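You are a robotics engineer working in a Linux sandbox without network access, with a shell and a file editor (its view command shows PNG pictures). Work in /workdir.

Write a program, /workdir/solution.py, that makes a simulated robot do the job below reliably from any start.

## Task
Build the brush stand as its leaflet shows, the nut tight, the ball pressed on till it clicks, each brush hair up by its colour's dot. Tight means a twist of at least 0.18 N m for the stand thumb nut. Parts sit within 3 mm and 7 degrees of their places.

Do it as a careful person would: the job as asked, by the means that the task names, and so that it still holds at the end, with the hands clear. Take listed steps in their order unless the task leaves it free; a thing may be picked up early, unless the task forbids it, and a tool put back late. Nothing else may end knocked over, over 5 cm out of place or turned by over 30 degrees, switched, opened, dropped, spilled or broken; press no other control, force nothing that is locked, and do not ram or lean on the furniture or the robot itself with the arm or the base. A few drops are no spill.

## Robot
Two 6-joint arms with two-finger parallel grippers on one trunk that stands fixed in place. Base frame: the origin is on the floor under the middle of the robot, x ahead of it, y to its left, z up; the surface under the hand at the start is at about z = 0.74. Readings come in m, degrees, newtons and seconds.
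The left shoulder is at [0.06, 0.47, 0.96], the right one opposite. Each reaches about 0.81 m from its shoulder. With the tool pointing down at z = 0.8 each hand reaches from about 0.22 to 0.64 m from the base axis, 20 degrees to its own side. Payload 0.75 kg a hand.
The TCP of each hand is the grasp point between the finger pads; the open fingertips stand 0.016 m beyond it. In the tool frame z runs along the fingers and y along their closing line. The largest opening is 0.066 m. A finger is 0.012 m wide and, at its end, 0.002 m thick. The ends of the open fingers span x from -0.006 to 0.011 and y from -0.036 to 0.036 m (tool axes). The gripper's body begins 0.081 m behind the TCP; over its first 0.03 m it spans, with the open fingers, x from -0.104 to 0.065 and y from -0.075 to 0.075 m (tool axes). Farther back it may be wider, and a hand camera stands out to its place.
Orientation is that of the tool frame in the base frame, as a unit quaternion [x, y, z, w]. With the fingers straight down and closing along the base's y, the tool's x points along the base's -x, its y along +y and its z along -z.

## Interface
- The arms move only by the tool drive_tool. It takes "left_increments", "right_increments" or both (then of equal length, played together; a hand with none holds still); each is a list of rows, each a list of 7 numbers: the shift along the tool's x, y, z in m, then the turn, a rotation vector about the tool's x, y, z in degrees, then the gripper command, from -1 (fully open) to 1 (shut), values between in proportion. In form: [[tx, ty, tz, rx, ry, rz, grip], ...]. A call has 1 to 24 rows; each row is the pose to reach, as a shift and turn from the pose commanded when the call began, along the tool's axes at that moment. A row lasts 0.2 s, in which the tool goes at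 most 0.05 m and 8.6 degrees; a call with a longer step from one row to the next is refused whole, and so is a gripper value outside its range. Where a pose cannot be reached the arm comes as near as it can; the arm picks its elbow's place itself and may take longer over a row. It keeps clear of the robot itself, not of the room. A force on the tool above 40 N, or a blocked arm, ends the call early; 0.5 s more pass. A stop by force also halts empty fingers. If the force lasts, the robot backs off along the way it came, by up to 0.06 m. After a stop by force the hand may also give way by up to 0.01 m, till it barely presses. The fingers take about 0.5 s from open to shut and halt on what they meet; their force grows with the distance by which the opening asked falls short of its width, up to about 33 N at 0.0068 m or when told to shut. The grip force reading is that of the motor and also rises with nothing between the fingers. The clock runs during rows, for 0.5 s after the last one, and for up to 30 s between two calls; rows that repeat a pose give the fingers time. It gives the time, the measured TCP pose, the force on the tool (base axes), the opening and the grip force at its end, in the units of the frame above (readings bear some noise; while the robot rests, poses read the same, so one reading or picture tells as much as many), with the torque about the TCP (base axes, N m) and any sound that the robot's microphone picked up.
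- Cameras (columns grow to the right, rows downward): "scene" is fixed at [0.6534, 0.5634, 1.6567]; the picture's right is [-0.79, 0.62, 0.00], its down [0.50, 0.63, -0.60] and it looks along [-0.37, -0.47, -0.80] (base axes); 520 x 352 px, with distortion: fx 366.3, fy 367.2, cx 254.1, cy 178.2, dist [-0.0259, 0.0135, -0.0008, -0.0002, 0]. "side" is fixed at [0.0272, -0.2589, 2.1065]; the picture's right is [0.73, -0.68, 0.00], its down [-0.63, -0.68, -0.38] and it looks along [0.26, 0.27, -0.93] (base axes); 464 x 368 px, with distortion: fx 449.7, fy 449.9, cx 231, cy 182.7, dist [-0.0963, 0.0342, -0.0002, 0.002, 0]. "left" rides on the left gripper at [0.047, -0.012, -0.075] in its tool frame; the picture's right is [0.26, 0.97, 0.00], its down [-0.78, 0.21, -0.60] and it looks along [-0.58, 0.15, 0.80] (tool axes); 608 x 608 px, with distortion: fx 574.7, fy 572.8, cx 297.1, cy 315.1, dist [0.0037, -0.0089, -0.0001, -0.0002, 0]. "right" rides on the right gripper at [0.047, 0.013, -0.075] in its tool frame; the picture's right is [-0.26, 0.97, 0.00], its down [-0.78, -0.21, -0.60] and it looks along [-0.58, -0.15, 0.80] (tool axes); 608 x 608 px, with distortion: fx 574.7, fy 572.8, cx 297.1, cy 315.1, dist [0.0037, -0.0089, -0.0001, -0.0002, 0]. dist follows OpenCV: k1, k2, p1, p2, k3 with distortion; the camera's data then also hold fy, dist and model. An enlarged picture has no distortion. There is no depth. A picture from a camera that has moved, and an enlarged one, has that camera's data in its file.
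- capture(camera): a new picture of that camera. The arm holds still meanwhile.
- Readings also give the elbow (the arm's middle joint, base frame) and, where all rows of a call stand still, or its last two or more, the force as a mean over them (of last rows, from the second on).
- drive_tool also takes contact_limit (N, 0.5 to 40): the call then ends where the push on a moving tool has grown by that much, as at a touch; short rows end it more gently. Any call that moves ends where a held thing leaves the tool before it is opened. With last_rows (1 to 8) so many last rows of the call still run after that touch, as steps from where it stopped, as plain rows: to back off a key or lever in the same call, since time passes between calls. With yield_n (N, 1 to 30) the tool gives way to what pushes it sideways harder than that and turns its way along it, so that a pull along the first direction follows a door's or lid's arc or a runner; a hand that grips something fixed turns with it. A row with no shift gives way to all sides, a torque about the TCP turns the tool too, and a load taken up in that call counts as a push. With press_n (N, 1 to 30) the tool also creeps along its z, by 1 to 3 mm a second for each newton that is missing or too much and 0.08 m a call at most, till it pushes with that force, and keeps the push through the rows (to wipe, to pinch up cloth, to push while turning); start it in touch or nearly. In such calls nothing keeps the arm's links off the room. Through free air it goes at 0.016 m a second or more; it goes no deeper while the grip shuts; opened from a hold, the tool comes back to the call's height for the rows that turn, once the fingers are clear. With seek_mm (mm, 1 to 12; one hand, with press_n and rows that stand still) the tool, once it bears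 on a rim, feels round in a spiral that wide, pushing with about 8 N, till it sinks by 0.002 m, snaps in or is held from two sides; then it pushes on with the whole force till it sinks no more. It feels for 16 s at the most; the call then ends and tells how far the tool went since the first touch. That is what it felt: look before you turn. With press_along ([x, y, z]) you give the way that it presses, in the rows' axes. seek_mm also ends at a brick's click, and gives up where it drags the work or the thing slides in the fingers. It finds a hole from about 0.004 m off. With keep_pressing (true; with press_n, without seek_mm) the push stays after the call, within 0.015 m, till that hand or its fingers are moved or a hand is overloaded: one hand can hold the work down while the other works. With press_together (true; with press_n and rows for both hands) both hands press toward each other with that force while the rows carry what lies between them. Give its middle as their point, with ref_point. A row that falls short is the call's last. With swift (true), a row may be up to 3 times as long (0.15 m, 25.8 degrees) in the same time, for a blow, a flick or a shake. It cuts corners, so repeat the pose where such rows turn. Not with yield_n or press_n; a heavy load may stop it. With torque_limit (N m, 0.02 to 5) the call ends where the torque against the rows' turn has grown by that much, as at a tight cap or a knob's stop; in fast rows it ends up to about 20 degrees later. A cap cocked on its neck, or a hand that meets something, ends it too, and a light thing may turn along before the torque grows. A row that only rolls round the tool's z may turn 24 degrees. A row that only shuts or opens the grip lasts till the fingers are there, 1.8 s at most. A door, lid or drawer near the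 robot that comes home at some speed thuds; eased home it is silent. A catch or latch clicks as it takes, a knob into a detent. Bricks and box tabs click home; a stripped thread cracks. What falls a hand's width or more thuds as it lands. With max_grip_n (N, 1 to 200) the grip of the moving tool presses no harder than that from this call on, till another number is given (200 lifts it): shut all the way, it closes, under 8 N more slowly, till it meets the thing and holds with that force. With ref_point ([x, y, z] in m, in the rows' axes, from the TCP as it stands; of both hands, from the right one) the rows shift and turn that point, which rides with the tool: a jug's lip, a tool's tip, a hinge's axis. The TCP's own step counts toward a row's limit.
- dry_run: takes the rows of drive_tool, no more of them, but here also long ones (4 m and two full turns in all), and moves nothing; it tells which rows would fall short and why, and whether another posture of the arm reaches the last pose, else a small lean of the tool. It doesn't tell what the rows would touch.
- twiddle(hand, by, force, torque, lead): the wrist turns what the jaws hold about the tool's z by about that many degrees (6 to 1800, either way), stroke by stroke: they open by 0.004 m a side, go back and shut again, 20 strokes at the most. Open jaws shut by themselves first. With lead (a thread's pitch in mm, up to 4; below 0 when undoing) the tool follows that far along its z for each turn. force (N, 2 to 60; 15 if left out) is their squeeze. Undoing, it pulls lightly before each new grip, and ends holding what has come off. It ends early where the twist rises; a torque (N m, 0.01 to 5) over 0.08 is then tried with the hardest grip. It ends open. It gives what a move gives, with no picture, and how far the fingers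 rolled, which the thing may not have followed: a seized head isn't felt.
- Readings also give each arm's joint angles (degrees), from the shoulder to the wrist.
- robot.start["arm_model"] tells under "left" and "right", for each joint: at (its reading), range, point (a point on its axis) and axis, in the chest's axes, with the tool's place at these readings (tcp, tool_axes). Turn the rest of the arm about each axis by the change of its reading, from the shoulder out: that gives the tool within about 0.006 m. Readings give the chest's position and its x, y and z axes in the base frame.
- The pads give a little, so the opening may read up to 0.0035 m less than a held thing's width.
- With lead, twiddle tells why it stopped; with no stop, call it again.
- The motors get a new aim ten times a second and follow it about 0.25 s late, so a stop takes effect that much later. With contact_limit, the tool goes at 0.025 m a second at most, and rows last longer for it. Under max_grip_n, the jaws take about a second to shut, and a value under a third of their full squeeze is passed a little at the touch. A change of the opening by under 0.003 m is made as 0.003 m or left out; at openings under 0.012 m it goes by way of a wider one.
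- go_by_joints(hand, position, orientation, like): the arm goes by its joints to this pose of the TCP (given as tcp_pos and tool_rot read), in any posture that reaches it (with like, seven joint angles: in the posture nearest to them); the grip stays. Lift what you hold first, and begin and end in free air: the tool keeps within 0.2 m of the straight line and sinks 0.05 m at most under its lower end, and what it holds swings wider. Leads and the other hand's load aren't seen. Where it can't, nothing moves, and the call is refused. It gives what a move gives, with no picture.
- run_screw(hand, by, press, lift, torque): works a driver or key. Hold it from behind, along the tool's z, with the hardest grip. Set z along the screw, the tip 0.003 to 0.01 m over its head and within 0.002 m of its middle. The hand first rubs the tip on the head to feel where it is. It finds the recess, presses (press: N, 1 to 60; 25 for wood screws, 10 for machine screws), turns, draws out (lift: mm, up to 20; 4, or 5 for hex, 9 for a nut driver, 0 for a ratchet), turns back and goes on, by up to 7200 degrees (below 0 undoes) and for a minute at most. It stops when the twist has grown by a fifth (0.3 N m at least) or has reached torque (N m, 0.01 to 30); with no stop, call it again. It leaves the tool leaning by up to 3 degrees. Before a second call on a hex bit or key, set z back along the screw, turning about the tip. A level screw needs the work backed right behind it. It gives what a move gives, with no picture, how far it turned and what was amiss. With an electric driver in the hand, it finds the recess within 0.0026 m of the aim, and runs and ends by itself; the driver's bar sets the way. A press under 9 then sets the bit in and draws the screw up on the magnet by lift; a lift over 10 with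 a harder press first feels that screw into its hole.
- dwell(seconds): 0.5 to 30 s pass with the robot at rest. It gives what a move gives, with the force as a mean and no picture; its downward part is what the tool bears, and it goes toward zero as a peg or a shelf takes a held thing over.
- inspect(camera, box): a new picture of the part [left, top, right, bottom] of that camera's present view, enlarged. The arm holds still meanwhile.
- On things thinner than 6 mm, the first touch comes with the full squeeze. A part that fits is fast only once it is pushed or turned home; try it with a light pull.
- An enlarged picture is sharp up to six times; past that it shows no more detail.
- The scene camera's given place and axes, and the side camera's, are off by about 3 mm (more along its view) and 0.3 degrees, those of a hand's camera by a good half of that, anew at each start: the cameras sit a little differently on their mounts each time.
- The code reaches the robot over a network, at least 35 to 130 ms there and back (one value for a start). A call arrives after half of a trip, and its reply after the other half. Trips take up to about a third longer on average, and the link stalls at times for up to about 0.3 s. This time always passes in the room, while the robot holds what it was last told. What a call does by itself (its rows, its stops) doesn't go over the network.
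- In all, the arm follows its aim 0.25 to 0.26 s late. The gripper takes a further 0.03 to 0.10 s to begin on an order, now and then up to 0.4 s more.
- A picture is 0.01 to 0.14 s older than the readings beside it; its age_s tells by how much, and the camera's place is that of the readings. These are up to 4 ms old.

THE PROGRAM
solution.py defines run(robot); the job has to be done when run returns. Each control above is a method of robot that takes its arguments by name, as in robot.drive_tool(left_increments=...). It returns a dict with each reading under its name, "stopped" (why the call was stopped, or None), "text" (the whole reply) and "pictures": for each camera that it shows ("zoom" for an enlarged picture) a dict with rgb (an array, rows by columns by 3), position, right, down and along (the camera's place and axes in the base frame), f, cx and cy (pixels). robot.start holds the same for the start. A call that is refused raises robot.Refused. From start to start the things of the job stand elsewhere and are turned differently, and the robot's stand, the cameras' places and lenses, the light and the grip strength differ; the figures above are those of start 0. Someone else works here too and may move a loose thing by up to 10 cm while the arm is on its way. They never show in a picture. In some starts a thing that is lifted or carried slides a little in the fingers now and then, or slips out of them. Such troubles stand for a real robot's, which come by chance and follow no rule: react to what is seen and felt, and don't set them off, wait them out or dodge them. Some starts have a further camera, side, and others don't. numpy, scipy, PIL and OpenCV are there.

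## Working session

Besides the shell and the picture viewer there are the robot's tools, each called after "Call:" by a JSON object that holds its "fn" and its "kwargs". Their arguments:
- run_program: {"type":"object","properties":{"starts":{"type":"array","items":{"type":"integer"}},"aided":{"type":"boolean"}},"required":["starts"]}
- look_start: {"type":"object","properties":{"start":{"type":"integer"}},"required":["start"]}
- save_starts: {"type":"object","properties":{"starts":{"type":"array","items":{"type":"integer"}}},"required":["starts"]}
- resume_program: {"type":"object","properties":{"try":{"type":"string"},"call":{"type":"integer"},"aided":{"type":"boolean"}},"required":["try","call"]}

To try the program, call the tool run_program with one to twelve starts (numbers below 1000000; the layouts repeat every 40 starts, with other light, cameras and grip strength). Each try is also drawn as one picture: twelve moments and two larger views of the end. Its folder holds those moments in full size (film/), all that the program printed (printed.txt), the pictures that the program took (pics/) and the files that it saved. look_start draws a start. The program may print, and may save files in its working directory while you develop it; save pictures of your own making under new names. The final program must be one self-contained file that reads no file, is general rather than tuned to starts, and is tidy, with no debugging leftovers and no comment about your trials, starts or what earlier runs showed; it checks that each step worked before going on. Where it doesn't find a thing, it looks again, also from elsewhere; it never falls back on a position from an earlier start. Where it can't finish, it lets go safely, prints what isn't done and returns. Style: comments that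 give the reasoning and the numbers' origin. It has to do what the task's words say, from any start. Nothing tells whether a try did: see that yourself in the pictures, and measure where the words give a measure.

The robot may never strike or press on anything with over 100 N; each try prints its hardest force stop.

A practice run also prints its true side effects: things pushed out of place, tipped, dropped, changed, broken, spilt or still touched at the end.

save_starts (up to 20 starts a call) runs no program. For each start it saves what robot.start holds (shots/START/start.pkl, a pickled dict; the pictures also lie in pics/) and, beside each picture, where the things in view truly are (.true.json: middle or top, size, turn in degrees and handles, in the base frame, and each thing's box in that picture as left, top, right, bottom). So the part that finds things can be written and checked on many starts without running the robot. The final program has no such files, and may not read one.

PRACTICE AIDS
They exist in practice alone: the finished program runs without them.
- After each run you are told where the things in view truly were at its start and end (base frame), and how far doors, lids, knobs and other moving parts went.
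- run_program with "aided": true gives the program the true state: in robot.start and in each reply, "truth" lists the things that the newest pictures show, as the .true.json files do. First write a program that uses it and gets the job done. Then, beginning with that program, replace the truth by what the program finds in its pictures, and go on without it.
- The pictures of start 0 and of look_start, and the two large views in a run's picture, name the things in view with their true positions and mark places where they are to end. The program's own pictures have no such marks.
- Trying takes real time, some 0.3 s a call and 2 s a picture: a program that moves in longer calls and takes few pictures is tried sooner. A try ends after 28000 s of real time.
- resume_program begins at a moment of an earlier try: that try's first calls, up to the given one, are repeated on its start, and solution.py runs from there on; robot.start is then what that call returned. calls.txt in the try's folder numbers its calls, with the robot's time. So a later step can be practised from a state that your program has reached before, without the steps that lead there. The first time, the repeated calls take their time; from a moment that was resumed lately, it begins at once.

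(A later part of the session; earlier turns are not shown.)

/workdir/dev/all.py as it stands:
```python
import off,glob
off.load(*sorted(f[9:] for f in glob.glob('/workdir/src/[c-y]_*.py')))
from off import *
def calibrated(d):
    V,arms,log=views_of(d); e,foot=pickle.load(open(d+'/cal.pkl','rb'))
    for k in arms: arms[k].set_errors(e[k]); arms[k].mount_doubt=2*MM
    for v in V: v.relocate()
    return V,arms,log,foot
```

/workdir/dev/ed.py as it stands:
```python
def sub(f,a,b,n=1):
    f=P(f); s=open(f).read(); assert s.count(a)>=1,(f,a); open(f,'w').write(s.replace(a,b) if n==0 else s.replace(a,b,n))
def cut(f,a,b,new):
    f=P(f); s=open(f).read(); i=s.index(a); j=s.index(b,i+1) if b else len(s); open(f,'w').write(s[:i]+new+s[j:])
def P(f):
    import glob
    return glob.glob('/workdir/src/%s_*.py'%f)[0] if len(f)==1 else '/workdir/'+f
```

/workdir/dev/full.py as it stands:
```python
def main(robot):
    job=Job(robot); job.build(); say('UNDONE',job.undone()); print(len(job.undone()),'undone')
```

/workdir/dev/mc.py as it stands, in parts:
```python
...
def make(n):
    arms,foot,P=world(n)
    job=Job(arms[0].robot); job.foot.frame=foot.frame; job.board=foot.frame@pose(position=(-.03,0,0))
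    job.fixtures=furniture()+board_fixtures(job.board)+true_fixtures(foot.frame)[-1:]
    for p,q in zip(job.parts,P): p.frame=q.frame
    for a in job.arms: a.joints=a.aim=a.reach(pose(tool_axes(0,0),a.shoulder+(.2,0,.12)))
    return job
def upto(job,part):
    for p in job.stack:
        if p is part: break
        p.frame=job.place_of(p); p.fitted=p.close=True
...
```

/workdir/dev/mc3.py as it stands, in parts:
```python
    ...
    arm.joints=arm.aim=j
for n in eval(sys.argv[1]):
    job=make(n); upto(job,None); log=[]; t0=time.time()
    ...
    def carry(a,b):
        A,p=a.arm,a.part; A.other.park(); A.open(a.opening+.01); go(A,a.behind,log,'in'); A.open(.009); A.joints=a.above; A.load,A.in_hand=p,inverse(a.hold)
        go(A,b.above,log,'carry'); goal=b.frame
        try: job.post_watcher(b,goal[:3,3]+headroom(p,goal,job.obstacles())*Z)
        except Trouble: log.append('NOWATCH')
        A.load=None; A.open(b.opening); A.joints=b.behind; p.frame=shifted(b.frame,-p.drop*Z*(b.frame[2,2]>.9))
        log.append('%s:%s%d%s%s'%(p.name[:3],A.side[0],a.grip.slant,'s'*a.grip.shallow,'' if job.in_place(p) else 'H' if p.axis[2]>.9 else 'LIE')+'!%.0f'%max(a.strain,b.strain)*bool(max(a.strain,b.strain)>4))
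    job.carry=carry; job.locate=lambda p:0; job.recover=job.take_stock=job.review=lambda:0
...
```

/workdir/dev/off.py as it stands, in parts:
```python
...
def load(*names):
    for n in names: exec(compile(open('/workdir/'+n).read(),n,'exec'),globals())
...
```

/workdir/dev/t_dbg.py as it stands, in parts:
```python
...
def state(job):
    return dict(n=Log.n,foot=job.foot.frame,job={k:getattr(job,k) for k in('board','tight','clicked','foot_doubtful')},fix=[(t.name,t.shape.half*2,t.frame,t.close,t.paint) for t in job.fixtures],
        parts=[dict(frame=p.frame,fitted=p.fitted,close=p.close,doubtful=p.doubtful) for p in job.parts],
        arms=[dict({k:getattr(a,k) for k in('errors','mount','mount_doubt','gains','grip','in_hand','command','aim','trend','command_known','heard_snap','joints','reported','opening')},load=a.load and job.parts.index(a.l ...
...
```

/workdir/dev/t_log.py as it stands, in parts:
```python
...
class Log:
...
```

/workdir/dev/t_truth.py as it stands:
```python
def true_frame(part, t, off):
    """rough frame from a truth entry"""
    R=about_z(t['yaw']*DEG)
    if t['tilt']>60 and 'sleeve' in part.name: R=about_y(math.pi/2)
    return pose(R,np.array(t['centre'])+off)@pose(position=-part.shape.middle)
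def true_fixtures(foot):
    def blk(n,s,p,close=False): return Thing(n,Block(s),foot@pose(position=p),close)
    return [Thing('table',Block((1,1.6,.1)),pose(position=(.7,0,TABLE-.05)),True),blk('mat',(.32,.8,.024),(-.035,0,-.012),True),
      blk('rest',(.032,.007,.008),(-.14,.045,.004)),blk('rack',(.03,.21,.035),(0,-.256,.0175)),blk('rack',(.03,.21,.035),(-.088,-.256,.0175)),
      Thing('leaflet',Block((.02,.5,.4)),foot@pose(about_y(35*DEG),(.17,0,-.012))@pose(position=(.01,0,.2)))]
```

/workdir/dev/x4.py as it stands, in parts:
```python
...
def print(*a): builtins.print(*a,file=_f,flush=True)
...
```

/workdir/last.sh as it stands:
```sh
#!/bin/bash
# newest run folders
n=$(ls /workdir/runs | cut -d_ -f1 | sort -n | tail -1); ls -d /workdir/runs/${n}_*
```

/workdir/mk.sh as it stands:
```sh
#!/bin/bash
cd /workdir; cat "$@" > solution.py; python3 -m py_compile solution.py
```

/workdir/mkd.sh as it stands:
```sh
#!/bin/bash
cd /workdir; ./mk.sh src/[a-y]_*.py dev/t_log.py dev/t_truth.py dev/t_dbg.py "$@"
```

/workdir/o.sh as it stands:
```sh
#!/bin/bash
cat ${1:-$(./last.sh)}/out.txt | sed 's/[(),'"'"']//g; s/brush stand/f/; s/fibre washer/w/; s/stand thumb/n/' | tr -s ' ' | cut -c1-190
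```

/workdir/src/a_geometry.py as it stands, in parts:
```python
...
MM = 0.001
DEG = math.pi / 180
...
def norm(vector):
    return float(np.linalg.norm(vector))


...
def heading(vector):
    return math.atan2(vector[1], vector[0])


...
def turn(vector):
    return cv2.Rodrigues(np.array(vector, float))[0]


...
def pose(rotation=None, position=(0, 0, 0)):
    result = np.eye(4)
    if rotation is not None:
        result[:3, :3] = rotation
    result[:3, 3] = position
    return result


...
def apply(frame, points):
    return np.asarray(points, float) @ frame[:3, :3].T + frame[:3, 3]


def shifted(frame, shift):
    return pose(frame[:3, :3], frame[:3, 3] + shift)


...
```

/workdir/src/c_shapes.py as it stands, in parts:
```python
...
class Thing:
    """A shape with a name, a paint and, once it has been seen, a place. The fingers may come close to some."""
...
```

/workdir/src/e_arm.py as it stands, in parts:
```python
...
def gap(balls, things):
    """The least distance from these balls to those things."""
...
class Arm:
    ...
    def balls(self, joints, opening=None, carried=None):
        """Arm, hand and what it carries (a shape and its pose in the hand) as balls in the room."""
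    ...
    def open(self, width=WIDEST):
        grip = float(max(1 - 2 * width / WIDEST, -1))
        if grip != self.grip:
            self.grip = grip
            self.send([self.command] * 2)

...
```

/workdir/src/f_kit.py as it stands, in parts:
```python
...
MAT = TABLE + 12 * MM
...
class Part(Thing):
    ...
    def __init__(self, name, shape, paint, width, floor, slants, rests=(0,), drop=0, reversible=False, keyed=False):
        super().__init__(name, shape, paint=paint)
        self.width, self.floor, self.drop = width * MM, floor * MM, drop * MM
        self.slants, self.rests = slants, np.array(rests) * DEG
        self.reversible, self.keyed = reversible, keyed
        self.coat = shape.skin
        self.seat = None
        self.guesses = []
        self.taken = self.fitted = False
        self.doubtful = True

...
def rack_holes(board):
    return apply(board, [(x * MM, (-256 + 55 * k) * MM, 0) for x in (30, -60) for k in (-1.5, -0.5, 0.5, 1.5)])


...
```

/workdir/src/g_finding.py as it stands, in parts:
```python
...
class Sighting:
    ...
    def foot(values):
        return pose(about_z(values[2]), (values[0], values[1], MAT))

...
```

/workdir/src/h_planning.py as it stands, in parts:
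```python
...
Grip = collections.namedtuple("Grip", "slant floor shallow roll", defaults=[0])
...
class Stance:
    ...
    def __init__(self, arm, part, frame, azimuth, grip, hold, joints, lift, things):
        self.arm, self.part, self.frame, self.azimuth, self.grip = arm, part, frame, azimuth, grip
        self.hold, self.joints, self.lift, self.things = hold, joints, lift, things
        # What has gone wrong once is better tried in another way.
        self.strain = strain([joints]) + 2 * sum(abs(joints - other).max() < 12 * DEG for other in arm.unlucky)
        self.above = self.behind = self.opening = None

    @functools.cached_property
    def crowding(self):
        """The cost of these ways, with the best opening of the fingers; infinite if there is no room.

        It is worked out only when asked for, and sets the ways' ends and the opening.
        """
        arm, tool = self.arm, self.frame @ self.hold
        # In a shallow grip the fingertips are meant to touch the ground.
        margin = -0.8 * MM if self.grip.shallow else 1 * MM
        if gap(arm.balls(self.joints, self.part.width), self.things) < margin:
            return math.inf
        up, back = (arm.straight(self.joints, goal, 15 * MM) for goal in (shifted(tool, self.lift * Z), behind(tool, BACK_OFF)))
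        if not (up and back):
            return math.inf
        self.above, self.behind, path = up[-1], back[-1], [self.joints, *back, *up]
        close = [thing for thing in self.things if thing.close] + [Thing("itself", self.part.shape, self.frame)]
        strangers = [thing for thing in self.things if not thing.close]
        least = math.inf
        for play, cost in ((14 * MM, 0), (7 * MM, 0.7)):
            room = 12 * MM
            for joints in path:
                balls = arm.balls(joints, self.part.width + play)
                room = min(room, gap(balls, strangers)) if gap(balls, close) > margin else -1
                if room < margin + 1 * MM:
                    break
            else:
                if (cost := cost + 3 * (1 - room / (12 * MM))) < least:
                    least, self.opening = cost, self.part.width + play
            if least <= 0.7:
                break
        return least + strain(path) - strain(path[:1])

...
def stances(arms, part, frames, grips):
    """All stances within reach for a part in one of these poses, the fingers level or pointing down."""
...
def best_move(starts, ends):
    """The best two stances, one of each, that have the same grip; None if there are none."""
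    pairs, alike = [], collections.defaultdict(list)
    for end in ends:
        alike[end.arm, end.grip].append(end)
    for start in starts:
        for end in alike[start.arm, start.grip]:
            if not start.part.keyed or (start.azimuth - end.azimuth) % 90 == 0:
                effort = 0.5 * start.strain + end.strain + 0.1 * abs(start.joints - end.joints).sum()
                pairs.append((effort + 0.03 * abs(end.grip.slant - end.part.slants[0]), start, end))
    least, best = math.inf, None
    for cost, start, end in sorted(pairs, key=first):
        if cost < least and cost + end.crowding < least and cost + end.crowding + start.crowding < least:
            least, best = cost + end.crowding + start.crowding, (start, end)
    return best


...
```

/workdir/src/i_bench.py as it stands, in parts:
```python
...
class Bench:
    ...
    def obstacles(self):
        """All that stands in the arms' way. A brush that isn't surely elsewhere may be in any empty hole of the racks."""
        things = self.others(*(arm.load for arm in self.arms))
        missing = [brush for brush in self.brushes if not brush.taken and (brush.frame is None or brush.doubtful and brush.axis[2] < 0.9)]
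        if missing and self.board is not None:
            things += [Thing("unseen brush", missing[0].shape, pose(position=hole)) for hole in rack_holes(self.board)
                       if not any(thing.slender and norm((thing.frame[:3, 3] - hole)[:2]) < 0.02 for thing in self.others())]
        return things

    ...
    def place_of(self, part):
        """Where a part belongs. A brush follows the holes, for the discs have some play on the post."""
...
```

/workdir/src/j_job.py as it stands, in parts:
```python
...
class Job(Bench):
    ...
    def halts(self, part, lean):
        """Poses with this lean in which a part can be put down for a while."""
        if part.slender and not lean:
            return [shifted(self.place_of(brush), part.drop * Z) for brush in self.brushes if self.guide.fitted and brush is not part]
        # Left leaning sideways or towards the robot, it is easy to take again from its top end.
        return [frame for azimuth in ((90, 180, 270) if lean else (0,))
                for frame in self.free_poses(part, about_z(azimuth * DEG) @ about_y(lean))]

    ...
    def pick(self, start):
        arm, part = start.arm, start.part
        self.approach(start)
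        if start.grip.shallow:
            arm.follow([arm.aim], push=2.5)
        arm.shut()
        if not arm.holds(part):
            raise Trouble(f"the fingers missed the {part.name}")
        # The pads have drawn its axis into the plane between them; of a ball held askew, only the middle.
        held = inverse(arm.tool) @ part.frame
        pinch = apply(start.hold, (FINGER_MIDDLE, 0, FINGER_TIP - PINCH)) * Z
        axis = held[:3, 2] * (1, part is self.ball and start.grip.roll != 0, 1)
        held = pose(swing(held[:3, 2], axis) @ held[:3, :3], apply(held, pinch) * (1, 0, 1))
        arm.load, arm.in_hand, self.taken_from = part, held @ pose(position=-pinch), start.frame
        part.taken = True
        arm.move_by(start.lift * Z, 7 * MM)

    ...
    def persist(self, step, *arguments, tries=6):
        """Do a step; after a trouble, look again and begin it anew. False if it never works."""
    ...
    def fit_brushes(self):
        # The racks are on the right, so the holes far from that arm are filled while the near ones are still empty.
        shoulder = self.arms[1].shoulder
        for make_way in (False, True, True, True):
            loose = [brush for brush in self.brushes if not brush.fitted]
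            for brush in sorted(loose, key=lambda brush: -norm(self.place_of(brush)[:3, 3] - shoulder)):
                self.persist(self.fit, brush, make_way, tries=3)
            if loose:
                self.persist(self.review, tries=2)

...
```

```bash
cd /workdir && cat > /tmp/e.py <<'E'
from ed import *
sub('h','''        if gap(arm.balls(self.joints, self.part.width), self.things) < margin:
            return math.inf
''','''        close = [thing for thing in self.things if thing.close] + [Thing("itself", self.part.shape, self.frame)]
        strangers = [thing for thing in self.things if not thing.close]
        # A second thing between the fingers would trap the hand.
        throat = np.array([(*apply(tool, -depth * MM * Z), 8 * MM) for depth in range(15, 70, 10)])
        if gap(arm.balls(self.joints, self.part.width), self.things) < margin or gap(throat, strangers) < 0:
            return math.inf
''')
sub('h','''        close = [thing for thing in self.things if thing.close] + [Thing("itself", self.part.shape, self.frame)]
        strangers = [thing for thing in self.things if not thing.close]
        least = math.inf''','''        least = math.inf''')
sub('dev/mc3.py',"+'!%.0f'%max(a.strain,b.strain)*bool(max(a.strain,b.strain)>4))","+'!%.0f'%max(a.strain,b.strain)*bool(max(a.strain,b.strain)>4)+'(%.0f,%.0f)'%(rm(a),rm(b))*bool(min(rm(a),rm(b))<6))")
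sub('dev/mc3.py',"for n in eval","def rm(s): return 1e3*min(gap(s.arm.balls(j,s.opening),[t for t in s.things if not t.close]) for j in [s.joints]+[s.joints+(e-s.joints)*k for e in(s.above,s.behind) for k in(.33,.66,1)])\nfor n in eval")
E
./py /tmp/e.py; (./py dev/mc3.py 'range(0,40,2)' > /tmp/a.txt & ./py dev/mc3.py 'range(1,40,2)' > /tmp/b.txt; wait); cat /tmp/a.txt /tmp/b.txt
```

```text
0 19s bla:r55 whi:r45 pur:l65 red:r35 blu:r45 ora:r45 gre:r45 yel:r45
2 19s bla:l55 whi:r55(6,11) pur:l45 red:l55 blu:r55 ora:r55 gre:r45 yel:r45
4 16s bla:r45 whi:r35 pur:r45 red:r35 blu:r45 ora:r45 gre:r45 yel:r45
6 41s bla:l55 whi:r50sH(4,51) whi:l65 pur:l55 red:l78s(4,12) blu:r88 ora:r65 gre:r55 yel:r55
8 23s bla:l45 whi:r65s(1,10) pur:l35 red:l35 blu:l65 ora:l45 gre:l45 yel:r88
10 25s bla:r55 whi:r30H whi:r55 pur:r78 red:r35 blu:r45 ora:r45 gre:r45 yel:r45
12 20s bla:r55 whi:r45 pur:l45 red:r35 blu:r45 ora:r45 gre:r45 yel:r45
14 35s bla:r65 whi:r-30sLIE(7,1) whi:r65s pur:l65 red:r40H(5,40) red:r65 blu:r65 ora:r65 gre:r55 yel:r55
16 19s bla:l55 whi:r65 pur:l45 red:l55 blu:r55 ora:r45 gre:r45 yel:r45
18 20s bla:l45 whi:r55(6,12) pur:l45 red:l55 blu:r55 ora:r55 gre:r45 yel:r45
20 28s bla:l65 whi:r65s(2,11) pur:l55 red:r30H red:r65 blu:r45 ora:r45 gre:r45 yel:r45
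22 18s bla:r45 whi:r45 pur:r45 red:r35 blu:r45 ora:r45 gre:r45 yel:r45
24 19s bla:r55 whi:r45 pur:l45 red:r35 blu:r45 ora:r45 gre:r45 yel:r45
26 17s bla:r45 whi:r45(5,11) pur:r45 red:r35 blu:r45 ora:r45 gre:r45 yel:r45
28 38s bla:l45 whi:l60sH(5,56) whi:l65 pur:l45 red:l55 blu:r88 ora:l55 gre:l45 yel:r88
30 19s bla:l55 whi:r65 pur:l45 red:l55 blu:r55 ora:r45 gre:r45 yel:r45
32 35s bla:l55 whi:r-30sLIE whi:r65s pur:l55 red:l65s(1,11) blu:r88 ora:r65 gre:r55 yel:r55
34 37s bla:l45 whi:l60sH(5,56) whi:l65 pur:l45 red:l55 blu:l78 ora:l55 gre:l45 yel:r88
36 20s bla:r55 whi:r45 pur:l78 red:r35 blu:r45 ora:r45 gre:r45 yel:r45
38 20s bla:l55 whi:r55(6,11) pur:l45 red:l55 blu:r55 ora:r55 gre:r45 yel:r45
1 17s bla:r45 whi:r35 pur:r45 red:r35 blu:r45 ora:r45 gre:r45 yel:r45
3 18s bla:r45 whi:r45 pur:r45 red:r35 blu:r45 ora:r45 gre:r45 yel:r45
5 30s bla:l65 whi:r-30H(6,41) whi:r55 pur:l65 red:r40H(5,53) red:r55 blu:r55 ora:r45 gre:r45 yel:r45
7 25s bla:r55 whi:r30H whi:r55 pur:r78 red:r35 blu:r45 ora:r45 gre:r45 yel:r45
9 19s bla:r55 whi:r45 pur:l45 red:r35 blu:r45 ora:r45 gre:r45 yel:r45
11 17s bla:r45 whi:r45 pur:r55 red:r35 blu:r45 ora:r45 gre:r45 yel:r45
13 32s bla:r65 whi:r30H whi:r55 pur:l65 red:r30H red:r55 blu:r45 ora:r45 gre:r45 yel:r45
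15 36s bla:l65 whi:r-30sLIE whi:r65s pur:l55 red:l65s(1,11) blu:r55 ora:r55 gre:r55 yel:r55
17 17s bla:r45 whi:r35 pur:r45 red:r35 blu:r45 ora:r45 gre:r45 yel:r45
19 18s bla:r45 whi:r45 pur:r45 red:r35 blu:r45 ora:r45 gre:r45 yel:r45
21 23s bla:l45 whi:r55 pur:l35 red:l35 blu:r65 ora:l45 gre:l45 yel:r45
23 31s whi:r-30sH(2,26) whi:l45 bla:r65 red:r40H(4,57) red:r55 pur:r55 ora:r55 blu:r55 yel:r45 gre:r55
25 38s bla:l78 whi:r50sH(1,57) whi:r65 pur:l65 red:r40H(6,53) red:r65 blu:r88 ora:r65 gre:r55 yel:r55
27 21s bla:l45 whi:r65 pur:l35 red:r45 blu:r45 ora:r45 gre:r45 yel:r45
29 23s bla:l45 whi:r65s(1,10) pur:l45 red:l55 blu:r55 ora:r55 gre:r45 yel:r45
31 40s bla:l45 whi:l60sH(5,56) whi:l65 pur:l45 red:l55 blu:r88 ora:l55 gre:l45 yel:r88
33 18s bla:r45 whi:r45 pur:r45 red:r35 blu:r45 ora:r45 gre:r45 yel:r45
35 15s whi:r35 bla:r45 red:r35 pur:r45 ora:r45 blu:r45 yel:r45 gre:r45
37 20s bla:r45 whi:r45 pur:l65 red:r35 blu:r45 ora:r45 gre:r45 yel:r45
39 20s bla:r55 whi:r45 pur:l45 red:r35 blu:r45 ora:r45 gre:r45 yel:r45
```

```bash
cd /workdir && cat > dev/tab.py <<'E'
"""per layout: every stance of every brush with its gaps to the 16 brush places"""
from mc import *
for n in eval(sys.argv[1]):
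    job=make(n); upto(job,None); t0=time.time()
    rack=[b.frame for b in job.brushes]; seat=[job.place_of(b) for b in job.brushes]
    T=[Thing('x',b.shape,f) for F in(rack,seat) for b,f in zip(job.brushes,F)]
    for b in job.brushes: b.frame=None; b.taken=True
    out=[]
    for i,b in enumerate(job.brushes):
        g=[Grip(s,b.floor,False) for s in (25,)+b.slants]; both=[]
        for fr in(rack[i],shifted(seat[i],b.drop*Z)):
            L=[]
            for s in stances(job.arms,b,[fr],g):
                if s.strain<6 and s.crowding<8:
                    P=[s.joints]+[s.joints+(e-s.joints)*k for e in(s.above,s.behind) for k in(.33,.66,1)]
                    B=np.vstack([s.arm.balls(j,.024) for j in P])
                    L.append((s.arm.side,s.grip.slant,s.azimuth,s.strain,s.crowding,np.array([gap(B,[t]) for t in T])))
            both.append(L)
        out.append(both)
    pickle.dump(out,open('/tmp/tab%d.pkl'%n,'wb')); print(n,time.time()-t0,job.foot.frame[:2,3],heading(job.foot.frame[:,0])/DEG,flush=True)
E
(./py dev/tab.py '[6,8,14,20,28,32,0]' > /tmp/a.txt & ./py dev/tab.py '[5,15,23,25,29,13,2]' > /tmp/b.txt; wait); cat /tmp/a.txt /tmp/b.txt
cat > /tmp/dp.py <<'E'
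import pickle,sys,numpy as np,functools
C='whi bla pur blu gre yel ora red'.split()
for n in eval(sys.argv[1]):
    T=pickle.load(open('/tmp/tab%d.pkl'%n,'rb'))
    @functools.lru_cache(None)
    def cost(i,done):
        m=np.array([k!=i and not done>>k&1 for k in range(8)]+[bool(done>>k&1) for k in range(8)]); best=[{},{}]
        for e in(0,1):
            for side,sl,az,st,cr,g in T[i][e]:
                r=min(g[m].min(),.012)
                if r>.002:
                    c=(.5+.5*e)*st+cr+3*(1-r/.012)+10*max(0,1-r/.007)
                    if c<best[e].get((side,sl),(99,))[0]: best[e][side,sl]=(c,r)
        return min([(best[0][k][0]+best[1][k][0]+.03*abs(k[1]-45),'%s:%s%d(%.0f,%.0f)'%(C[i],k[0][0],k[1],best[0][k][1]*1e3,best[1][k][1]*1e3)) for k in best[0] if k in best[1]]+[(12,C[i]+':NONE')])
    @functools.lru_cache(None)
    def dp(done):
        if done==255: return 0,()
        return min((cost(i,done)[0]**2+dp(done|1<<i)[0],(cost(i,done)[1].replace('(12,12)','')+'=%.1f'%cost(i,done)[0],)+dp(done|1<<i)[1]) for i in range(8) if not done>>i&1)
    print(n,*dp(0)[1])
E
python /tmp/dp.py '[6,8,14,20,28,32,0,5,15,23,25,29,13,2]'
```

```text
6 44.95921564102173 [0.522 0.105] -2.0
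8 56.989325761795044 [0.46  0.153] -1.0
14 36.41294193267822 [0.565 0.054] 1.0
20 47.81743621826172 [0.505 0.061] 0.0
28 45.436304330825806 [0.519 0.149] -1.0
32 45.32224726676941 [0.515 0.11 ] 0.0
0 51.45943069458008 [0.472 0.039] 1.0
5 44.43261981010437 [0.516 0.065] 1.0
15 48.126813650131226 [0.505 0.102] 0.0
23 38.83470106124878 [0.55  0.039] 2.0
25 36.568130016326904 [0.565 0.06 ] 0.0
29 53.12155079841614 [0.472 0.113] 1.0
13 45.84836220741272 [0.513 0.041] 0.0
2 52.81835985183716 [0.471 0.104] 0.0
6 whi:r65(6,12)=7.3 bla:l55=0.9 pur:l45=0.9 blu:r88=1.4 gre:r55=1.0 red:r88=1.9 ora:r65=1.2 yel:r55(12,9)=1.8
8 ora:l55=0.9 yel:r65=1.2 gre:l35=0.4 blu:l65=1.5 pur:l45=0.5 red:l45(12,10)=1.0 whi:l55(10,12)=2.1 bla:l45(12,8)=1.3
14 blu:r65=1.1 whi:r65(6,12)=6.5 gre:r55=0.9 bla:l78=2.1 pur:l78(9,10)=3.9 red:r88=1.7 ora:r55=1.3 yel:r55(12,9)=1.8
20 whi:r65(6,12)=5.2 bla:l78=1.4 pur:l55=1.2 blu:r45=0.6 gre:r45=0.2 red:r65=1.2 ora:r45=0.4 yel:r45(12,8)=1.2
28 gre:l35=0.3 bla:l45=0.4 red:l78(12,8)=3.3 ora:l78=1.5 whi:l65(12,5)=6.5 pur:l45=0.4 blu:l88(12,10)=1.9 yel:r88(12,10)=1.9
32 whi:r65(6,12)=7.2 bla:l55=1.2 pur:l45=0.8 blu:r88=1.4 gre:r55=1.0 red:r88=1.9 ora:r65=1.2 yel:r55(12,9)=1.8
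0 bla:r55=0.8 pur:l55=1.4 blu:r45=0.3 gre:r45=0.3 yel:r45=0.8 whi:r78(12,10)=2.1 red:r65=1.2 ora:r65(12,9)=1.9
5 whi:r65(6,12)=5.4 bla:l78=1.4 pur:l55=1.3 blu:r55=0.8 gre:r45=0.3 red:r55=1.4 ora:r45=0.7 yel:r45(12,7)=1.5
15 whi:r65(6,12)=6.2 bla:l65=1.2 pur:l45=0.8 blu:r55=1.3 gre:r45=0.8 red:r78=1.6 ora:r65=1.0 yel:r55(12,9)=1.6
23 whi:r65(6,12)=5.7 gre:r45=0.2 bla:l78=2.4 pur:r88(12,9)=2.3 blu:r88(12,7)=2.8 red:r88=1.5 ora:r55=0.8 yel:r55(12,9)=1.5
25 blu:r65=1.2 whi:r65(6,12)=6.8 gre:r55=1.0 bla:l88=1.4 pur:l78(12,10)=3.0 red:r88=1.8 ora:r88=1.3 yel:r65(12,9)=1.8
29 whi:r65(6,12)=5.8 bla:l45=0.9 pur:l45=0.4 blu:r65=1.0 gre:r45=0.5 red:r88=1.5 ora:r55=0.8 yel:r45(12,8)=1.6
13 blu:r45=0.3 whi:r65(6,12)=5.0 gre:r45=0.3 bla:l88=1.3 pur:l88(12,10)=2.1 red:r55=1.0 ora:r45=0.2 yel:r45(12,8)=1.2
2 whi:r65(6,12)=5.6 bla:l45=1.0 pur:l45=0.4 blu:r55=0.9 gre:r45=0.3 red:r65=1.4 ora:r45=0.6 yel:r45(12,8)=1.3
```

```bash
cd /workdir && ls runs | tail -42 | tr '\n' ' '; cat > /tmp/h.py <<'E'
from all import *
for d in sorted(glob.glob('/workdir/runs/0[34]*/log.pkl'))[-22:]:
    log=pickle.load(open(d,'rb')); S=[l[1]['state'] for l in log if l[0]=='note' and 'state' in l[1] and l[1]['state']['job']['board'] is not None and l[1]['name']=='plan']
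    if not S: continue
    s=S[0]; H=rack_holes(s['job']['board']); T={}
    for l in log[:120]:
        for t in l[2].get('truth') or (): T[t['name']]=t
    if 'brush stand foot' not in T: continue
    o=s['foot'][:3,3]-T['brush stand foot']['centre']; B=np.array([t['centre']+o for k,t in T.items() if 'handled' in k]); tl=[t['tilt'] for k,t in T.items() if 'handled' in k]
    if not len(B): continue
    E=np.array([min(((b-h)[:2] for h in H),key=norm) for b in B])*1e3
    print(d[14:26],len(B),E.mean(0).round(1),abs(E).max(0).round(1),max(tl))
E
./py /tmp/h.py; ./o.sh runs/044_start94 | grep -n -A12 "PLAN black" | head -60
```

```text
029_start50 029_start54 029_start66 029_start71 030_start3 031_start3 032_start3 033_start3 033_start42 033_start54 034_start3 035_start3 035_start42 035_start54 036_start11 036_start3 037_start3 038_start3 039_start3 040_start13 040_start18 040_start24 040_start42 040_start47 040_start50 041_start80 041_start81 041_start82 041_start83 041_start84 041_start85 041_start86 041_start87 041_start88 041_start89 041_start93 041_start94 043_start111 043_start85 043_start92 043_start94 044_start94 040_start42/ 8 [-5.2  0.9] [7.7 3.3] 180
040_start47/ 8 [-2.3 -1.5] [5.6 4.5] 178
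041_start81/ 8 [2.1 0.3] [2.8 1.5] 180
041_start82/ 8 [-4.9  1.1] [7.5 3.3] 180
041_start83/ 8 [2.4 0.1] [3.2 1.6] 180
041_start84/ 8 [-0.1 -0. ] [1.5 1.8] 180
041_start85/ 8 [-2.3  0.4] [4.9 3. ] 180
041_start86/ 8 [-0.6  0.7] [1.9 2.4] 180
041_start87/ 8 [-3.   0.4] [5.5 2.5] 180
041_start88/ 8 [-0.3  0. ] [1.8 1.6] 180
041_start89/ 8 [ 5.9 -0.1] [6.7 2.2] 180
041_start93/ 8 [-0.4  0.2] [1.7 2.4] 180
041_start94/ 8 [-0.3  0. ] [1.7 1.9] 180
043_start111 8 [1.3 0.4] [2.2 2.4] 180
043_start85/ 8 [-0.   0.4] [1.9 2.5] 180
043_start92/ 8 [1.  0.2] [1.7 1.7] 180
043_start94/ 8 [1.9 0.1] [2.6 1.8] 180
044_start94/ 8 [2.  0.1] [2.7 1.8] 180
296:[976] PLAN black brush right slant 65 strain 0.4 1.3 crowd 0.0 0.8 cpu 1
297-[982] measure 0.82/65 err [0.0 0.1 3.4] lean 1/T179 h -43.6
298-[985] measure 0.79/137 err [-0.1 0.2 3.4] lean 1/T179 h -43.6
299-[988] picked 8.3 [32.3]
300-[993] watch 0.96/129 [ 1.6 -0.1 -1.1] [ 0. 0.5 -0. ] err [-0.3 0.4 2.4] lean 0/T180
301-[993] stand 0.52/623 [-0.4 0.4 -0.3]
302-[999] home_in 3 [-0.3 0.4 0.1]
303-[1001] watch 0.92/161 [ 0.1 -0.1 -0.1] [-0. -0. -0.] err [-0.7 -0.2 1.6] lean 0/T180
304-[1001] stand 0.52/615 [-0.4 0.4 -0.2]
305-[1009] wiggle
306-[1010] wiggle
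307-[1011] wiggle
308-[1012] wiggle
```

```bash
cd /workdir && cat > /tmp/e.py <<'E'
from ed import *
sub('h','''        least = math.inf
''','''        least, tightest = math.inf, 4.5 * MM if self.in_hole else margin + 1 * MM
''')
sub('h','if room < margin + 1 * MM:','if room < tightest:')
sub('h','''        self.above = self.behind = self.opening = None
''','''        self.in_hole = part.slender and frame[2, 2] > 0.9
        self.above = self.behind = self.opening = None
''')
sub('h','''        for end in alike[start.arm, start.grip]:
''','''        # A shallow grip holds a brush only weakly, and one that stands has no need of it.
        for end in () if start.in_hole and start.grip.shallow else alike[start.arm, start.grip]:
''')
sub('f','''        self.seat = None
''','''        self.seat = self.origin = None
''')
sub('f','self.taken = self.fitted = False','self.fitted = False')
sub('i','if not brush.taken and','if brush.origin is None and')
sub('j','''        part.taken = True
''','''        if part.origin is None:
            part.origin = part.frame
''')
sub('j','''            return [shifted(self.place_of(brush), part.drop * Z) for brush in self.brushes if self.guide.fitted and brush is not part]
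''','''            holes = [self.place_of(brush)[:3, 3] for brush in self.brushes if self.guide.fitted and brush is not part]
            # The brush that stood in a hole of the racks has told its place best.
            holes += [(*apply(brush.origin, 20 * MM * Z)[:2], MAT) for brush in self.brushes
                      if brush.origin is not None and brush.origin[2, 2] > 0.9]
            return [pose(position=hole + part.drop * Z) for hole in holes]
''')
sub('dev/mc3.py',"A,p=a.arm,a.part;","A,p=a.arm,a.part; p.origin=p.frame if p.origin is None else p.origin;")
sub('dev/t_dbg.py',"doubtful=p.doubtful)","doubtful=p.doubtful,origin=p.origin)")
E
./py /tmp/e.py; grep -n "taken\b" src/*.py; (./py dev/mc3.py '[6,8,10,14,20,26,28,32,34,2]' > /tmp/a.txt & ./py dev/mc3.py '[5,7,13,15,23,25,29,31,21,27]' > /tmp/b.txt; wait); cat /tmp/a.txt /tmp/b.txt
```

```text
src/c_shapes.py:125:    """Several things taken as one shape, in the frame of the first."""
src/c_shapes.py:159:        # A millimetre is taken off each side, so that what lies against the box stays in sight.
src/d_vision.py:26:    The lens distorts by about a tenth of a pixel, so it is taken as a pinhole.
src/f_kit.py:61:        """Its pose and, if it is reversible, the same with the other end taken as its top."""
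src/h_planning.py:12:# stays 1.3 mm inside the part's outline, so that one lying flat can be taken.
src/i_bench.py:13:        # Until the bench has been seen, all the room up to a standing brush's hair counts as taken.
6 36s bla:l55 slow4:in whi:r10H whi:l65 pur:l55 red:r30H red:l55 blu:r88 ora:r65 gre:r55 yel:r55
8 35s bla:l45 slow7:in whi:r10H whi:l55 pur:l35 red:l35 blu:l65 ora:l45 gre:l45 yel:r88
10 21s bla:r55 whi:r30H whi:r55 pur:r78 red:r35 blu:r45 ora:r45 gre:r45 yel:r45
14 26s bla:r65 whi:r30H whi:r65 pur:l65 red:r30H red:r65 blu:r65 ora:r65 gre:r55 yel:r55
20 32s bla:l65 whi:r30H whi:r65 pur:l55 red:r30H red:r55 blu:r45 ora:r45 gre:r45 yel:r45
26 16s bla:r45 whi:r45(5,11) pur:r45 red:r35 blu:r45 ora:r45 gre:r45 yel:r45
28 24s bla:l45 whi:r30H whi:l65 pur:l45 red:l55 blu:r88 ora:l55 gre:l45 yel:r88
32 32s bla:l55 whi:r30H whi:l65 pur:l55 red:r30H red:l55 blu:r88 ora:r65 gre:r55 yel:r55
34 22s bla:l45 whi:r30H whi:l65 pur:l45 red:l55 blu:l78 ora:l55 gre:l45 yel:r88
2 19s bla:l55 whi:r55(6,11) pur:l45 red:l55 blu:r55 ora:r55 gre:r45 yel:r45
5 30s bla:l65 whi:r30H whi:r65 pur:l65 red:r30H red:r55 blu:r55 ora:r45 gre:r45 yel:r45
7 22s bla:r55 whi:r30H whi:r55 pur:r78 red:r35 blu:r45 ora:r45 gre:r45 yel:r45
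13 30s bla:r65 whi:r30H whi:r65 pur:l65 red:r30H red:r55 blu:r45 ora:r45 gre:r45 yel:r45
15 32s bla:l65 whi:r30H whi:l65 pur:l55 red:r30H red:l55 blu:r55 ora:r55 gre:r55 yel:r55
23 64s bla:r65 red:r30H red:r65 pur:l65!6 ora:r55 blu:r55 yel:r45 gre:r55 yel:r50H ora:r50H red:r80H whi:r78 red:r78 ora:r55 yel:r55
25 25s bla:l78 whi:r30H whi:r65 pur:l65 red:r30H red:r65 blu:r88 ora:r65 gre:r55 yel:r55
29 26s bla:l45 whi:r30H whi:l65 pur:l45 red:l55 blu:r55 ora:r55 gre:r45 yel:r45
31 34s bla:l45 slow8:in whi:r10H whi:l65 pur:l45 red:l55 blu:r88 ora:l55 gre:l45 yel:r88
21 21s bla:l45 whi:r55 pur:l35 red:l35 blu:r65 ora:l45 gre:l45 yel:r45
27 20s bla:l45 whi:r65 pur:l35 red:r45 blu:r45 ora:r45 gre:r45 yel:r45
```

```bash
cd /workdir && cat > /tmp/e.py <<'E'
from ed import *
sub('j','''            loose = [brush for brush in self.brushes if not brush.fitted]
            for brush in sorted(loose, key=lambda brush: -norm(self.place_of(brush)[:3, 3] - shoulder)):
                self.persist(self.fit, brush, make_way, tries=3)
''','''            loose, waiting = [brush for brush in self.brushes if not brush.fitted], []
            for due in sorted(loose, key=lambda brush: -norm(self.place_of(brush)[:3, 3] - shoulder)):
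                # Each brush leaves room and a free hole behind, so those that had to wait get another turn.
                waiting = [brush for brush in (due, *waiting) if self.persist(self.fit, brush, make_way, tries=3) and not brush.fitted]
''')
E
./py /tmp/e.py; cat dev/t_log.py; ./py dev/mc3.py '[23,35]'
```

```text
import time, pickle
_OUT=[]
def say(*a):
    s=' '.join(np.array2string(np.asarray(x),precision=2,suppress_small=True,max_line_width=200) if isinstance(x,np.ndarray) else ('%.4g'%x if isinstance(x,float) else str(x)) for x in a)
    _OUT.append('[%d] '%Log.n+s)
class Log:
    n=0
    def __init__(s, robot):
        s.r=robot; s.log=[]; s.start=robot.start; s.Refused=robot.Refused
        s.log.append(('start',{},s.strip(robot.start)))
    def strip(s,r):
        r=dict(r); r['pictures']={c:{k:v for k,v in p.items() if k!='rgb'} for c,p in r.get('pictures',{}).items()}; r['call']=Log.n
        return r
    def __getattr__(s,n):
        def f(**k):
            Log.n+=1
            t=time.time()
            try: r=getattr(s.r,n)(**k)
            except s.Refused as e: Log.n-=1; say('REFUSED',n,e,np.array(k.get('like',0)).round()); raise
            rr=s.strip(r); rr['real']=time.time()-t; s.log.append((n,k,rr))
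            if r.get('stopped'): say('STOPPED',n,r['stopped'])
            return r
        return f
    def note(s,**k): s.log.append(('note',k,{}))
    def save(s):
        pickle.dump(s.log,open('log.pkl','wb')); open('out.txt','w').write('\n'.join(_OUT)+'\n')
def truth(robot,name):
    return [t for t in robot.start['truth'] if name in t['name']][0]
def run(robot):
    robot=Log(robot)
    try: main(robot)
    except Exception:
        import traceback; say('EXCEPTION',traceback.format_exc()[-900:]); print('EXCEPTION')
    finally: robot.save()
23 37s bla:r65 whi:r30H whi:r65 red:r30H red:r55 pur:r55 ora:r55 blu:r55 yel:r45 gre:r55
35 14s whi:r35 bla:r45 red:r35 pur:r45 ora:r45 blu:r45 yel:r45 gre:r45
```

```bash
cd /workdir && cat > /tmp/e.py <<'E'
from ed import *
sub('dev/t_log.py','''            t=time.time()
''','''            t=time.time()
            if Log.n>2700: raise RuntimeError('too many calls')
''')
E
./py /tmp/e.py; cp -r src src_bak_2100; ./mkd.sh dev/full.py
```

```text
(no output)
```

Call:
{"fn": "run_program", "kwargs": {"starts": [94,85,111,86], "aided": true}}

```text
start 94: the program ran to its end; ended at 2623 s after 1515 calls; force stops 0; side effects: none; picture: runs/045_start94/film.png
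truly, at the start (base frame, m): brush stand foot middle [0.565, 0.055, 0.825], turned -89.0 degrees; drip dish middle [0.456, 0.227, 0.76], turned -89.0 degrees; short sleeve middle [0.531, -0.058, 0.759], turned 27.0 degrees; socket disc middle [0.492, 0.46, 0.762], turned -134.0 degrees; long sleeve middle [0.639, 0.161, 0.769], turned -134.0 degrees; guide disc middle [0.627, 0.305, 0.761], turned 38.0 degrees; fibre washer middle [0.424, 0.097, 0.761], turned -89.0 degrees; red-handled brush middle [0.572, -0.172, 0.847], turned -89.0 degrees; orange-handled brush middle [0.483, -0.232, 0.847], turned -89.0 degrees; yellow-handled brush middle [0.572, -0.284, 0.847], turned -89.0 degrees; green-handled brush middle [0.48, -0.12, 0.847], turned -89.0 degrees; blue-handled brush middle [0.484, -0.284, 0.847], turned -89.0 degrees; purple-handled brush middle [0.571, -0.118, 0.847], turned -89.0 degrees; black-handled brush middle [0.482, -0.176, 0.847], turned -89.0 degrees; white-handled brush middle [0.571, -0.228, 0.847], turned -89.0 degrees; stand thumb nut middle [0.425, 0.032, 0.759], turned -89.0 degrees
truly, at the end (base frame, m): brush stand foot middle [0.564, 0.055, 0.825], turned -89.0 degrees; drip dish middle [0.564, 0.054, 0.774], turned 180.0 degrees; short sleeve middle [0.564, 0.054, 0.789], turned 46.0 degrees; socket disc middle [0.564, 0.055, 0.807], turned -91.0 degrees; long sleeve middle [0.565, 0.054, 0.835], turned -146.0 degrees; guide disc middle [0.564, 0.055, 0.861], turned 0.0 degrees; fibre washer middle [0.564, 0.054, 0.871], turned -152.0 degrees; red-handled brush middle [0.601, 0.039, 0.893], turned -53.0 degrees; orange-handled brush middle [0.58, 0.018, 0.893], turned -39.0 degrees; yellow-handled brush middle [0.549,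 0.018, 0.894], turned -113.0 degrees; green-handled brush middle [0.527, 0.04, 0.894], turned -135.0 degrees; blue-handled brush middle [0.526, 0.071, 0.894], turned -139.0 degrees; purple-handled brush middle [0.549, 0.092, 0.893], turned -20.0 degrees; black-handled brush middle [0.581, 0.092, 0.893], turned -29.0 degrees; white-handled brush middle [0.602, 0.07, 0.893], turned -52.0 degrees; stand thumb nut middle [0.564, 0.055, 0.88], turned -114.0 degrees
0 undone

start 85: the program ran to its end; ended at 4670 s after 2700 calls; force stops 0; side effects: none; picture: runs/045_start85/film.png
truly, at the start (base frame, m): brush stand foot middle [0.516, 0.065, 0.825], turned -89.0 degrees; drip dish middle [0.407, 0.238, 0.76], turned -89.0 degrees; short sleeve middle [0.623, -0.146, 0.759], turned 137.0 degrees; socket disc middle [0.338, 0.368, 0.763], turned 11.0 degrees; long sleeve middle [0.636, 0.217, 0.769], turned 34.0 degrees; guide disc middle [0.569, 0.391, 0.761], turned 82.0 degrees; fibre washer middle [0.375, 0.108, 0.761], turned -89.0 degrees; red-handled brush middle [0.522, -0.164, 0.847], turned -89.0 degrees; orange-handled brush middle [0.433, -0.222, 0.847], turned -89.0 degrees; yellow-handled brush middle [0.522, -0.274, 0.847], turned -89.0 degrees; green-handled brush middle [0.431, -0.109, 0.847], turned -89.0 degrees; blue-handled brush middle [0.434, -0.273, 0.847], turned -89.0 degrees; purple-handled brush middle [0.521, -0.108, 0.847], turned -89.0 degrees; black-handled brush middle [0.432, -0.165, 0.847], turned -89.0 degrees; white-handled brush middle [0.521, -0.218, 0.847], turned -89.0 degrees; stand thumb nut middle [0.376, 0.043, 0.759], turned -89.0 degrees
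truly, at the end (base frame, m): brush stand foot middle [0.516, 0.065, 0.825], turned -89.0 degrees; drip dish middle [0.516, 0.065, 0.774], turned -90.0 degrees; short sleeve middle [0.516, 0.065, 0.789], turned 77.0 degrees; socket disc middle [0.516, 0.065, 0.807], turned -89.0 degrees; long sleeve middle [0.516, 0.064, 0.835], turned 13.0 degrees; guide disc middle [0.515, 0.065, 0.861], turned 1.0 degrees; fibre washer middle [0.515, 0.064, 0.871], turned -154.0 degrees; red-handled brush middle [0.553, 0.05, 0.894], turned 42.0 degrees; orange-handled brush middle [0.532, 0.027, 0.893], turned -39.0 degrees; yellow-handled brush middle [0.501, 0.027, 0.893], turned -140.0 degrees; green-handled brush middle [0.479, 0.048, 0.893], turned -150.0 degrees; blue-handled brush middle [0.478, 0.079, 0.893], turned 31.0 degrees; purple-handled brush middle [0.499, 0.102, 0.893], turned -107.0 degrees; black-handled brush middle [0.53, 0.102, 0.894], turned -89.0 degrees; white-handled brush middle [0.436, -0.107, 0.855], turned 178.0 degrees; stand thumb nut middle [0.516, 0.065, 0.88], turned -180.0 degrees
Gave up: the white brush sticks on its way down.
Gave up: the left arm can't go straight there.
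Gave up: the left arm can't go straight there.
EXCEPTION

start 111: the program ran to its end; ended at 2820 s after 1675 calls; force stops 0; side effects: none; picture: runs/045_start111/film.png
truly, at the start (base frame, m): brush stand foot middle [0.511, 0.144, 0.825], turned -91.0 degrees; drip dish middle [0.411, 0.322, 0.76], turned -91.0 degrees; short sleeve middle [0.313, 0.25, 0.752], turned -31.0 degrees; socket disc middle [0.452, 0.534, 0.763], turned -35.0 degrees; long sleeve middle [0.673, 0.068, 0.751], turned 86.0 degrees; guide disc middle [0.587, 0.377, 0.761], turned 2.0 degrees; fibre washer middle [0.373, 0.193, 0.761], turned -91.0 degrees; red-handled brush middle [0.508, -0.084, 0.847], turned -91.0 degrees; orange-handled brush middle [0.416, -0.139, 0.847], turned -91.0 degrees; yellow-handled brush middle [0.503, -0.195, 0.847], turned -91.0 degrees; green-handled brush middle [0.419, -0.026, 0.847], turned -91.0 degrees; blue-handled brush middle [0.415, -0.19, 0.847], turned -91.0 degrees; purple-handled brush middle [0.509, -0.029, 0.847], turned -91.0 degrees; black-handled brush middle [0.418, -0.082, 0.847], turned -91.0 degrees; white-handled brush middle [0.504, -0.139, 0.847], turned -91.0 degrees; stand thumb nut middle [0.39, 0.11, 0.759], turned 0.0 degrees
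truly, at the end (base frame, m): brush stand foot middle [0.511, 0.143, 0.825], turned -93.0 degrees; drip dish middle [0.511, 0.143, 0.774], turned -93.0 degrees; short sleeve middle [0.512, 0.143, 0.789], turned 73.0 degrees; socket disc middle [0.511, 0.143, 0.807], turned -3.0 degrees; long sleeve middle [0.511, 0.143, 0.835], turned 21.0 degrees; guide disc middle [0.511, 0.143, 0.861], turned -2.0 degrees; fibre washer middle [0.51, 0.143, 0.871], turned -131.0 degrees; red-handled brush middle [0.547, 0.127, 0.894], turned 19.0 degrees; orange-handled brush middle [0.527, 0.107, 0.894], turned -41.0 degrees; yellow-handled brush middle [0.495, 0.107, 0.893], turned -81.0 degrees; green-handled brush middle [0.474, 0.129, 0.893], turned -48.0 degrees; blue-handled brush middle [0.474, 0.161, 0.893], turned -104.0 degrees; purple-handled brush middle [0.495, 0.181, 0.893], turned -33.0 degrees; black-handled brush middle [0.528, 0.18, 0.893], turned -75.0 degrees; white-handled brush middle [0.548, 0.157, 0.894], turned -46.0 degrees; stand thumb nut middle [0.511, 0.143, 0.88], turned -74.0 degrees
0 undone

start 86: the program ran to its end; ended at 2550 s after 1490 calls; force stops 0; side effects: none; picture: runs/045_start86/film.png
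truly, at the start (base frame, m): brush stand foot middle [0.522, 0.105, 0.825], turned -92.0 degrees; drip dish middle [0.423, 0.284, 0.76], turned -92.0 degrees; short sleeve middle [0.52, 0.432, 0.759], turned 14.0 degrees; socket disc middle [0.421, 0.497, 0.763], turned 144.0 degrees; long sleeve middle [0.641, 0.266, 0.769], turned -103.0 degrees; guide disc middle [0.618, 0.367, 0.761], turned 164.0 degrees; fibre washer middle [0.383, 0.155, 0.761], turned -92.0 degrees; red-handled brush middle [0.517, -0.121, 0.847], turned -92.0 degrees; orange-handled brush middle [0.425, -0.177, 0.847], turned -92.0 degrees; yellow-handled brush middle [0.511, -0.234, 0.847], turned -92.0 degrees; green-handled brush middle [0.428, -0.065, 0.847], turned -92.0 degrees; blue-handled brush middle [0.423, -0.228, 0.847], turned -92.0 degrees; purple-handled brush middle [0.518, -0.068, 0.847], turned -92.0 degrees; black-handled brush middle [0.426, -0.12, 0.847], turned -92.0 degrees; white-handled brush middle [0.513, -0.177, 0.847], turned -92.0 degrees; stand thumb nut middle [0.403, 0.105, 0.759], turned -157.0 degrees
truly, at the end (base frame, m): brush stand foot middle [0.514, 0.098, 0.825], turned -100.0 degrees; drip dish middle [0.514, 0.098, 0.774], turned 171.0 degrees; short sleeve middle [0.514, 0.097, 0.789], turned -58.0 degrees; socket disc middle [0.514, 0.098, 0.807], turned -12.0 degrees; long sleeve middle [0.514, 0.097, 0.835], turned -124.0 degrees; guide disc middle [0.514, 0.098, 0.861], turned 169.0 degrees; fibre washer middle [0.513, 0.097, 0.871], turned -124.0 degrees; red-handled brush middle [0.547, 0.075, 0.894], turned -138.0 degrees; orange-handled brush middle [0.521, 0.058, 0.894], turned -32.0 degrees; yellow-handled brush middle [0.491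, 0.064, 0.893], turned 19.0 degrees; green-handled brush middle [0.474, 0.09, 0.893], turned -41.0 degrees; blue-handled brush middle [0.48, 0.12, 0.893], turned -70.0 degrees; purple-handled brush middle [0.506, 0.137, 0.893], turned -34.0 degrees; black-handled brush middle [0.534, 0.131, 0.894], turned -41.0 degrees; white-handled brush middle [0.553, 0.105, 0.894], turned -26.0 degrees; stand thumb nut middle [0.514, 0.098, 0.88], turned 124.0 degrees
0 undone
```

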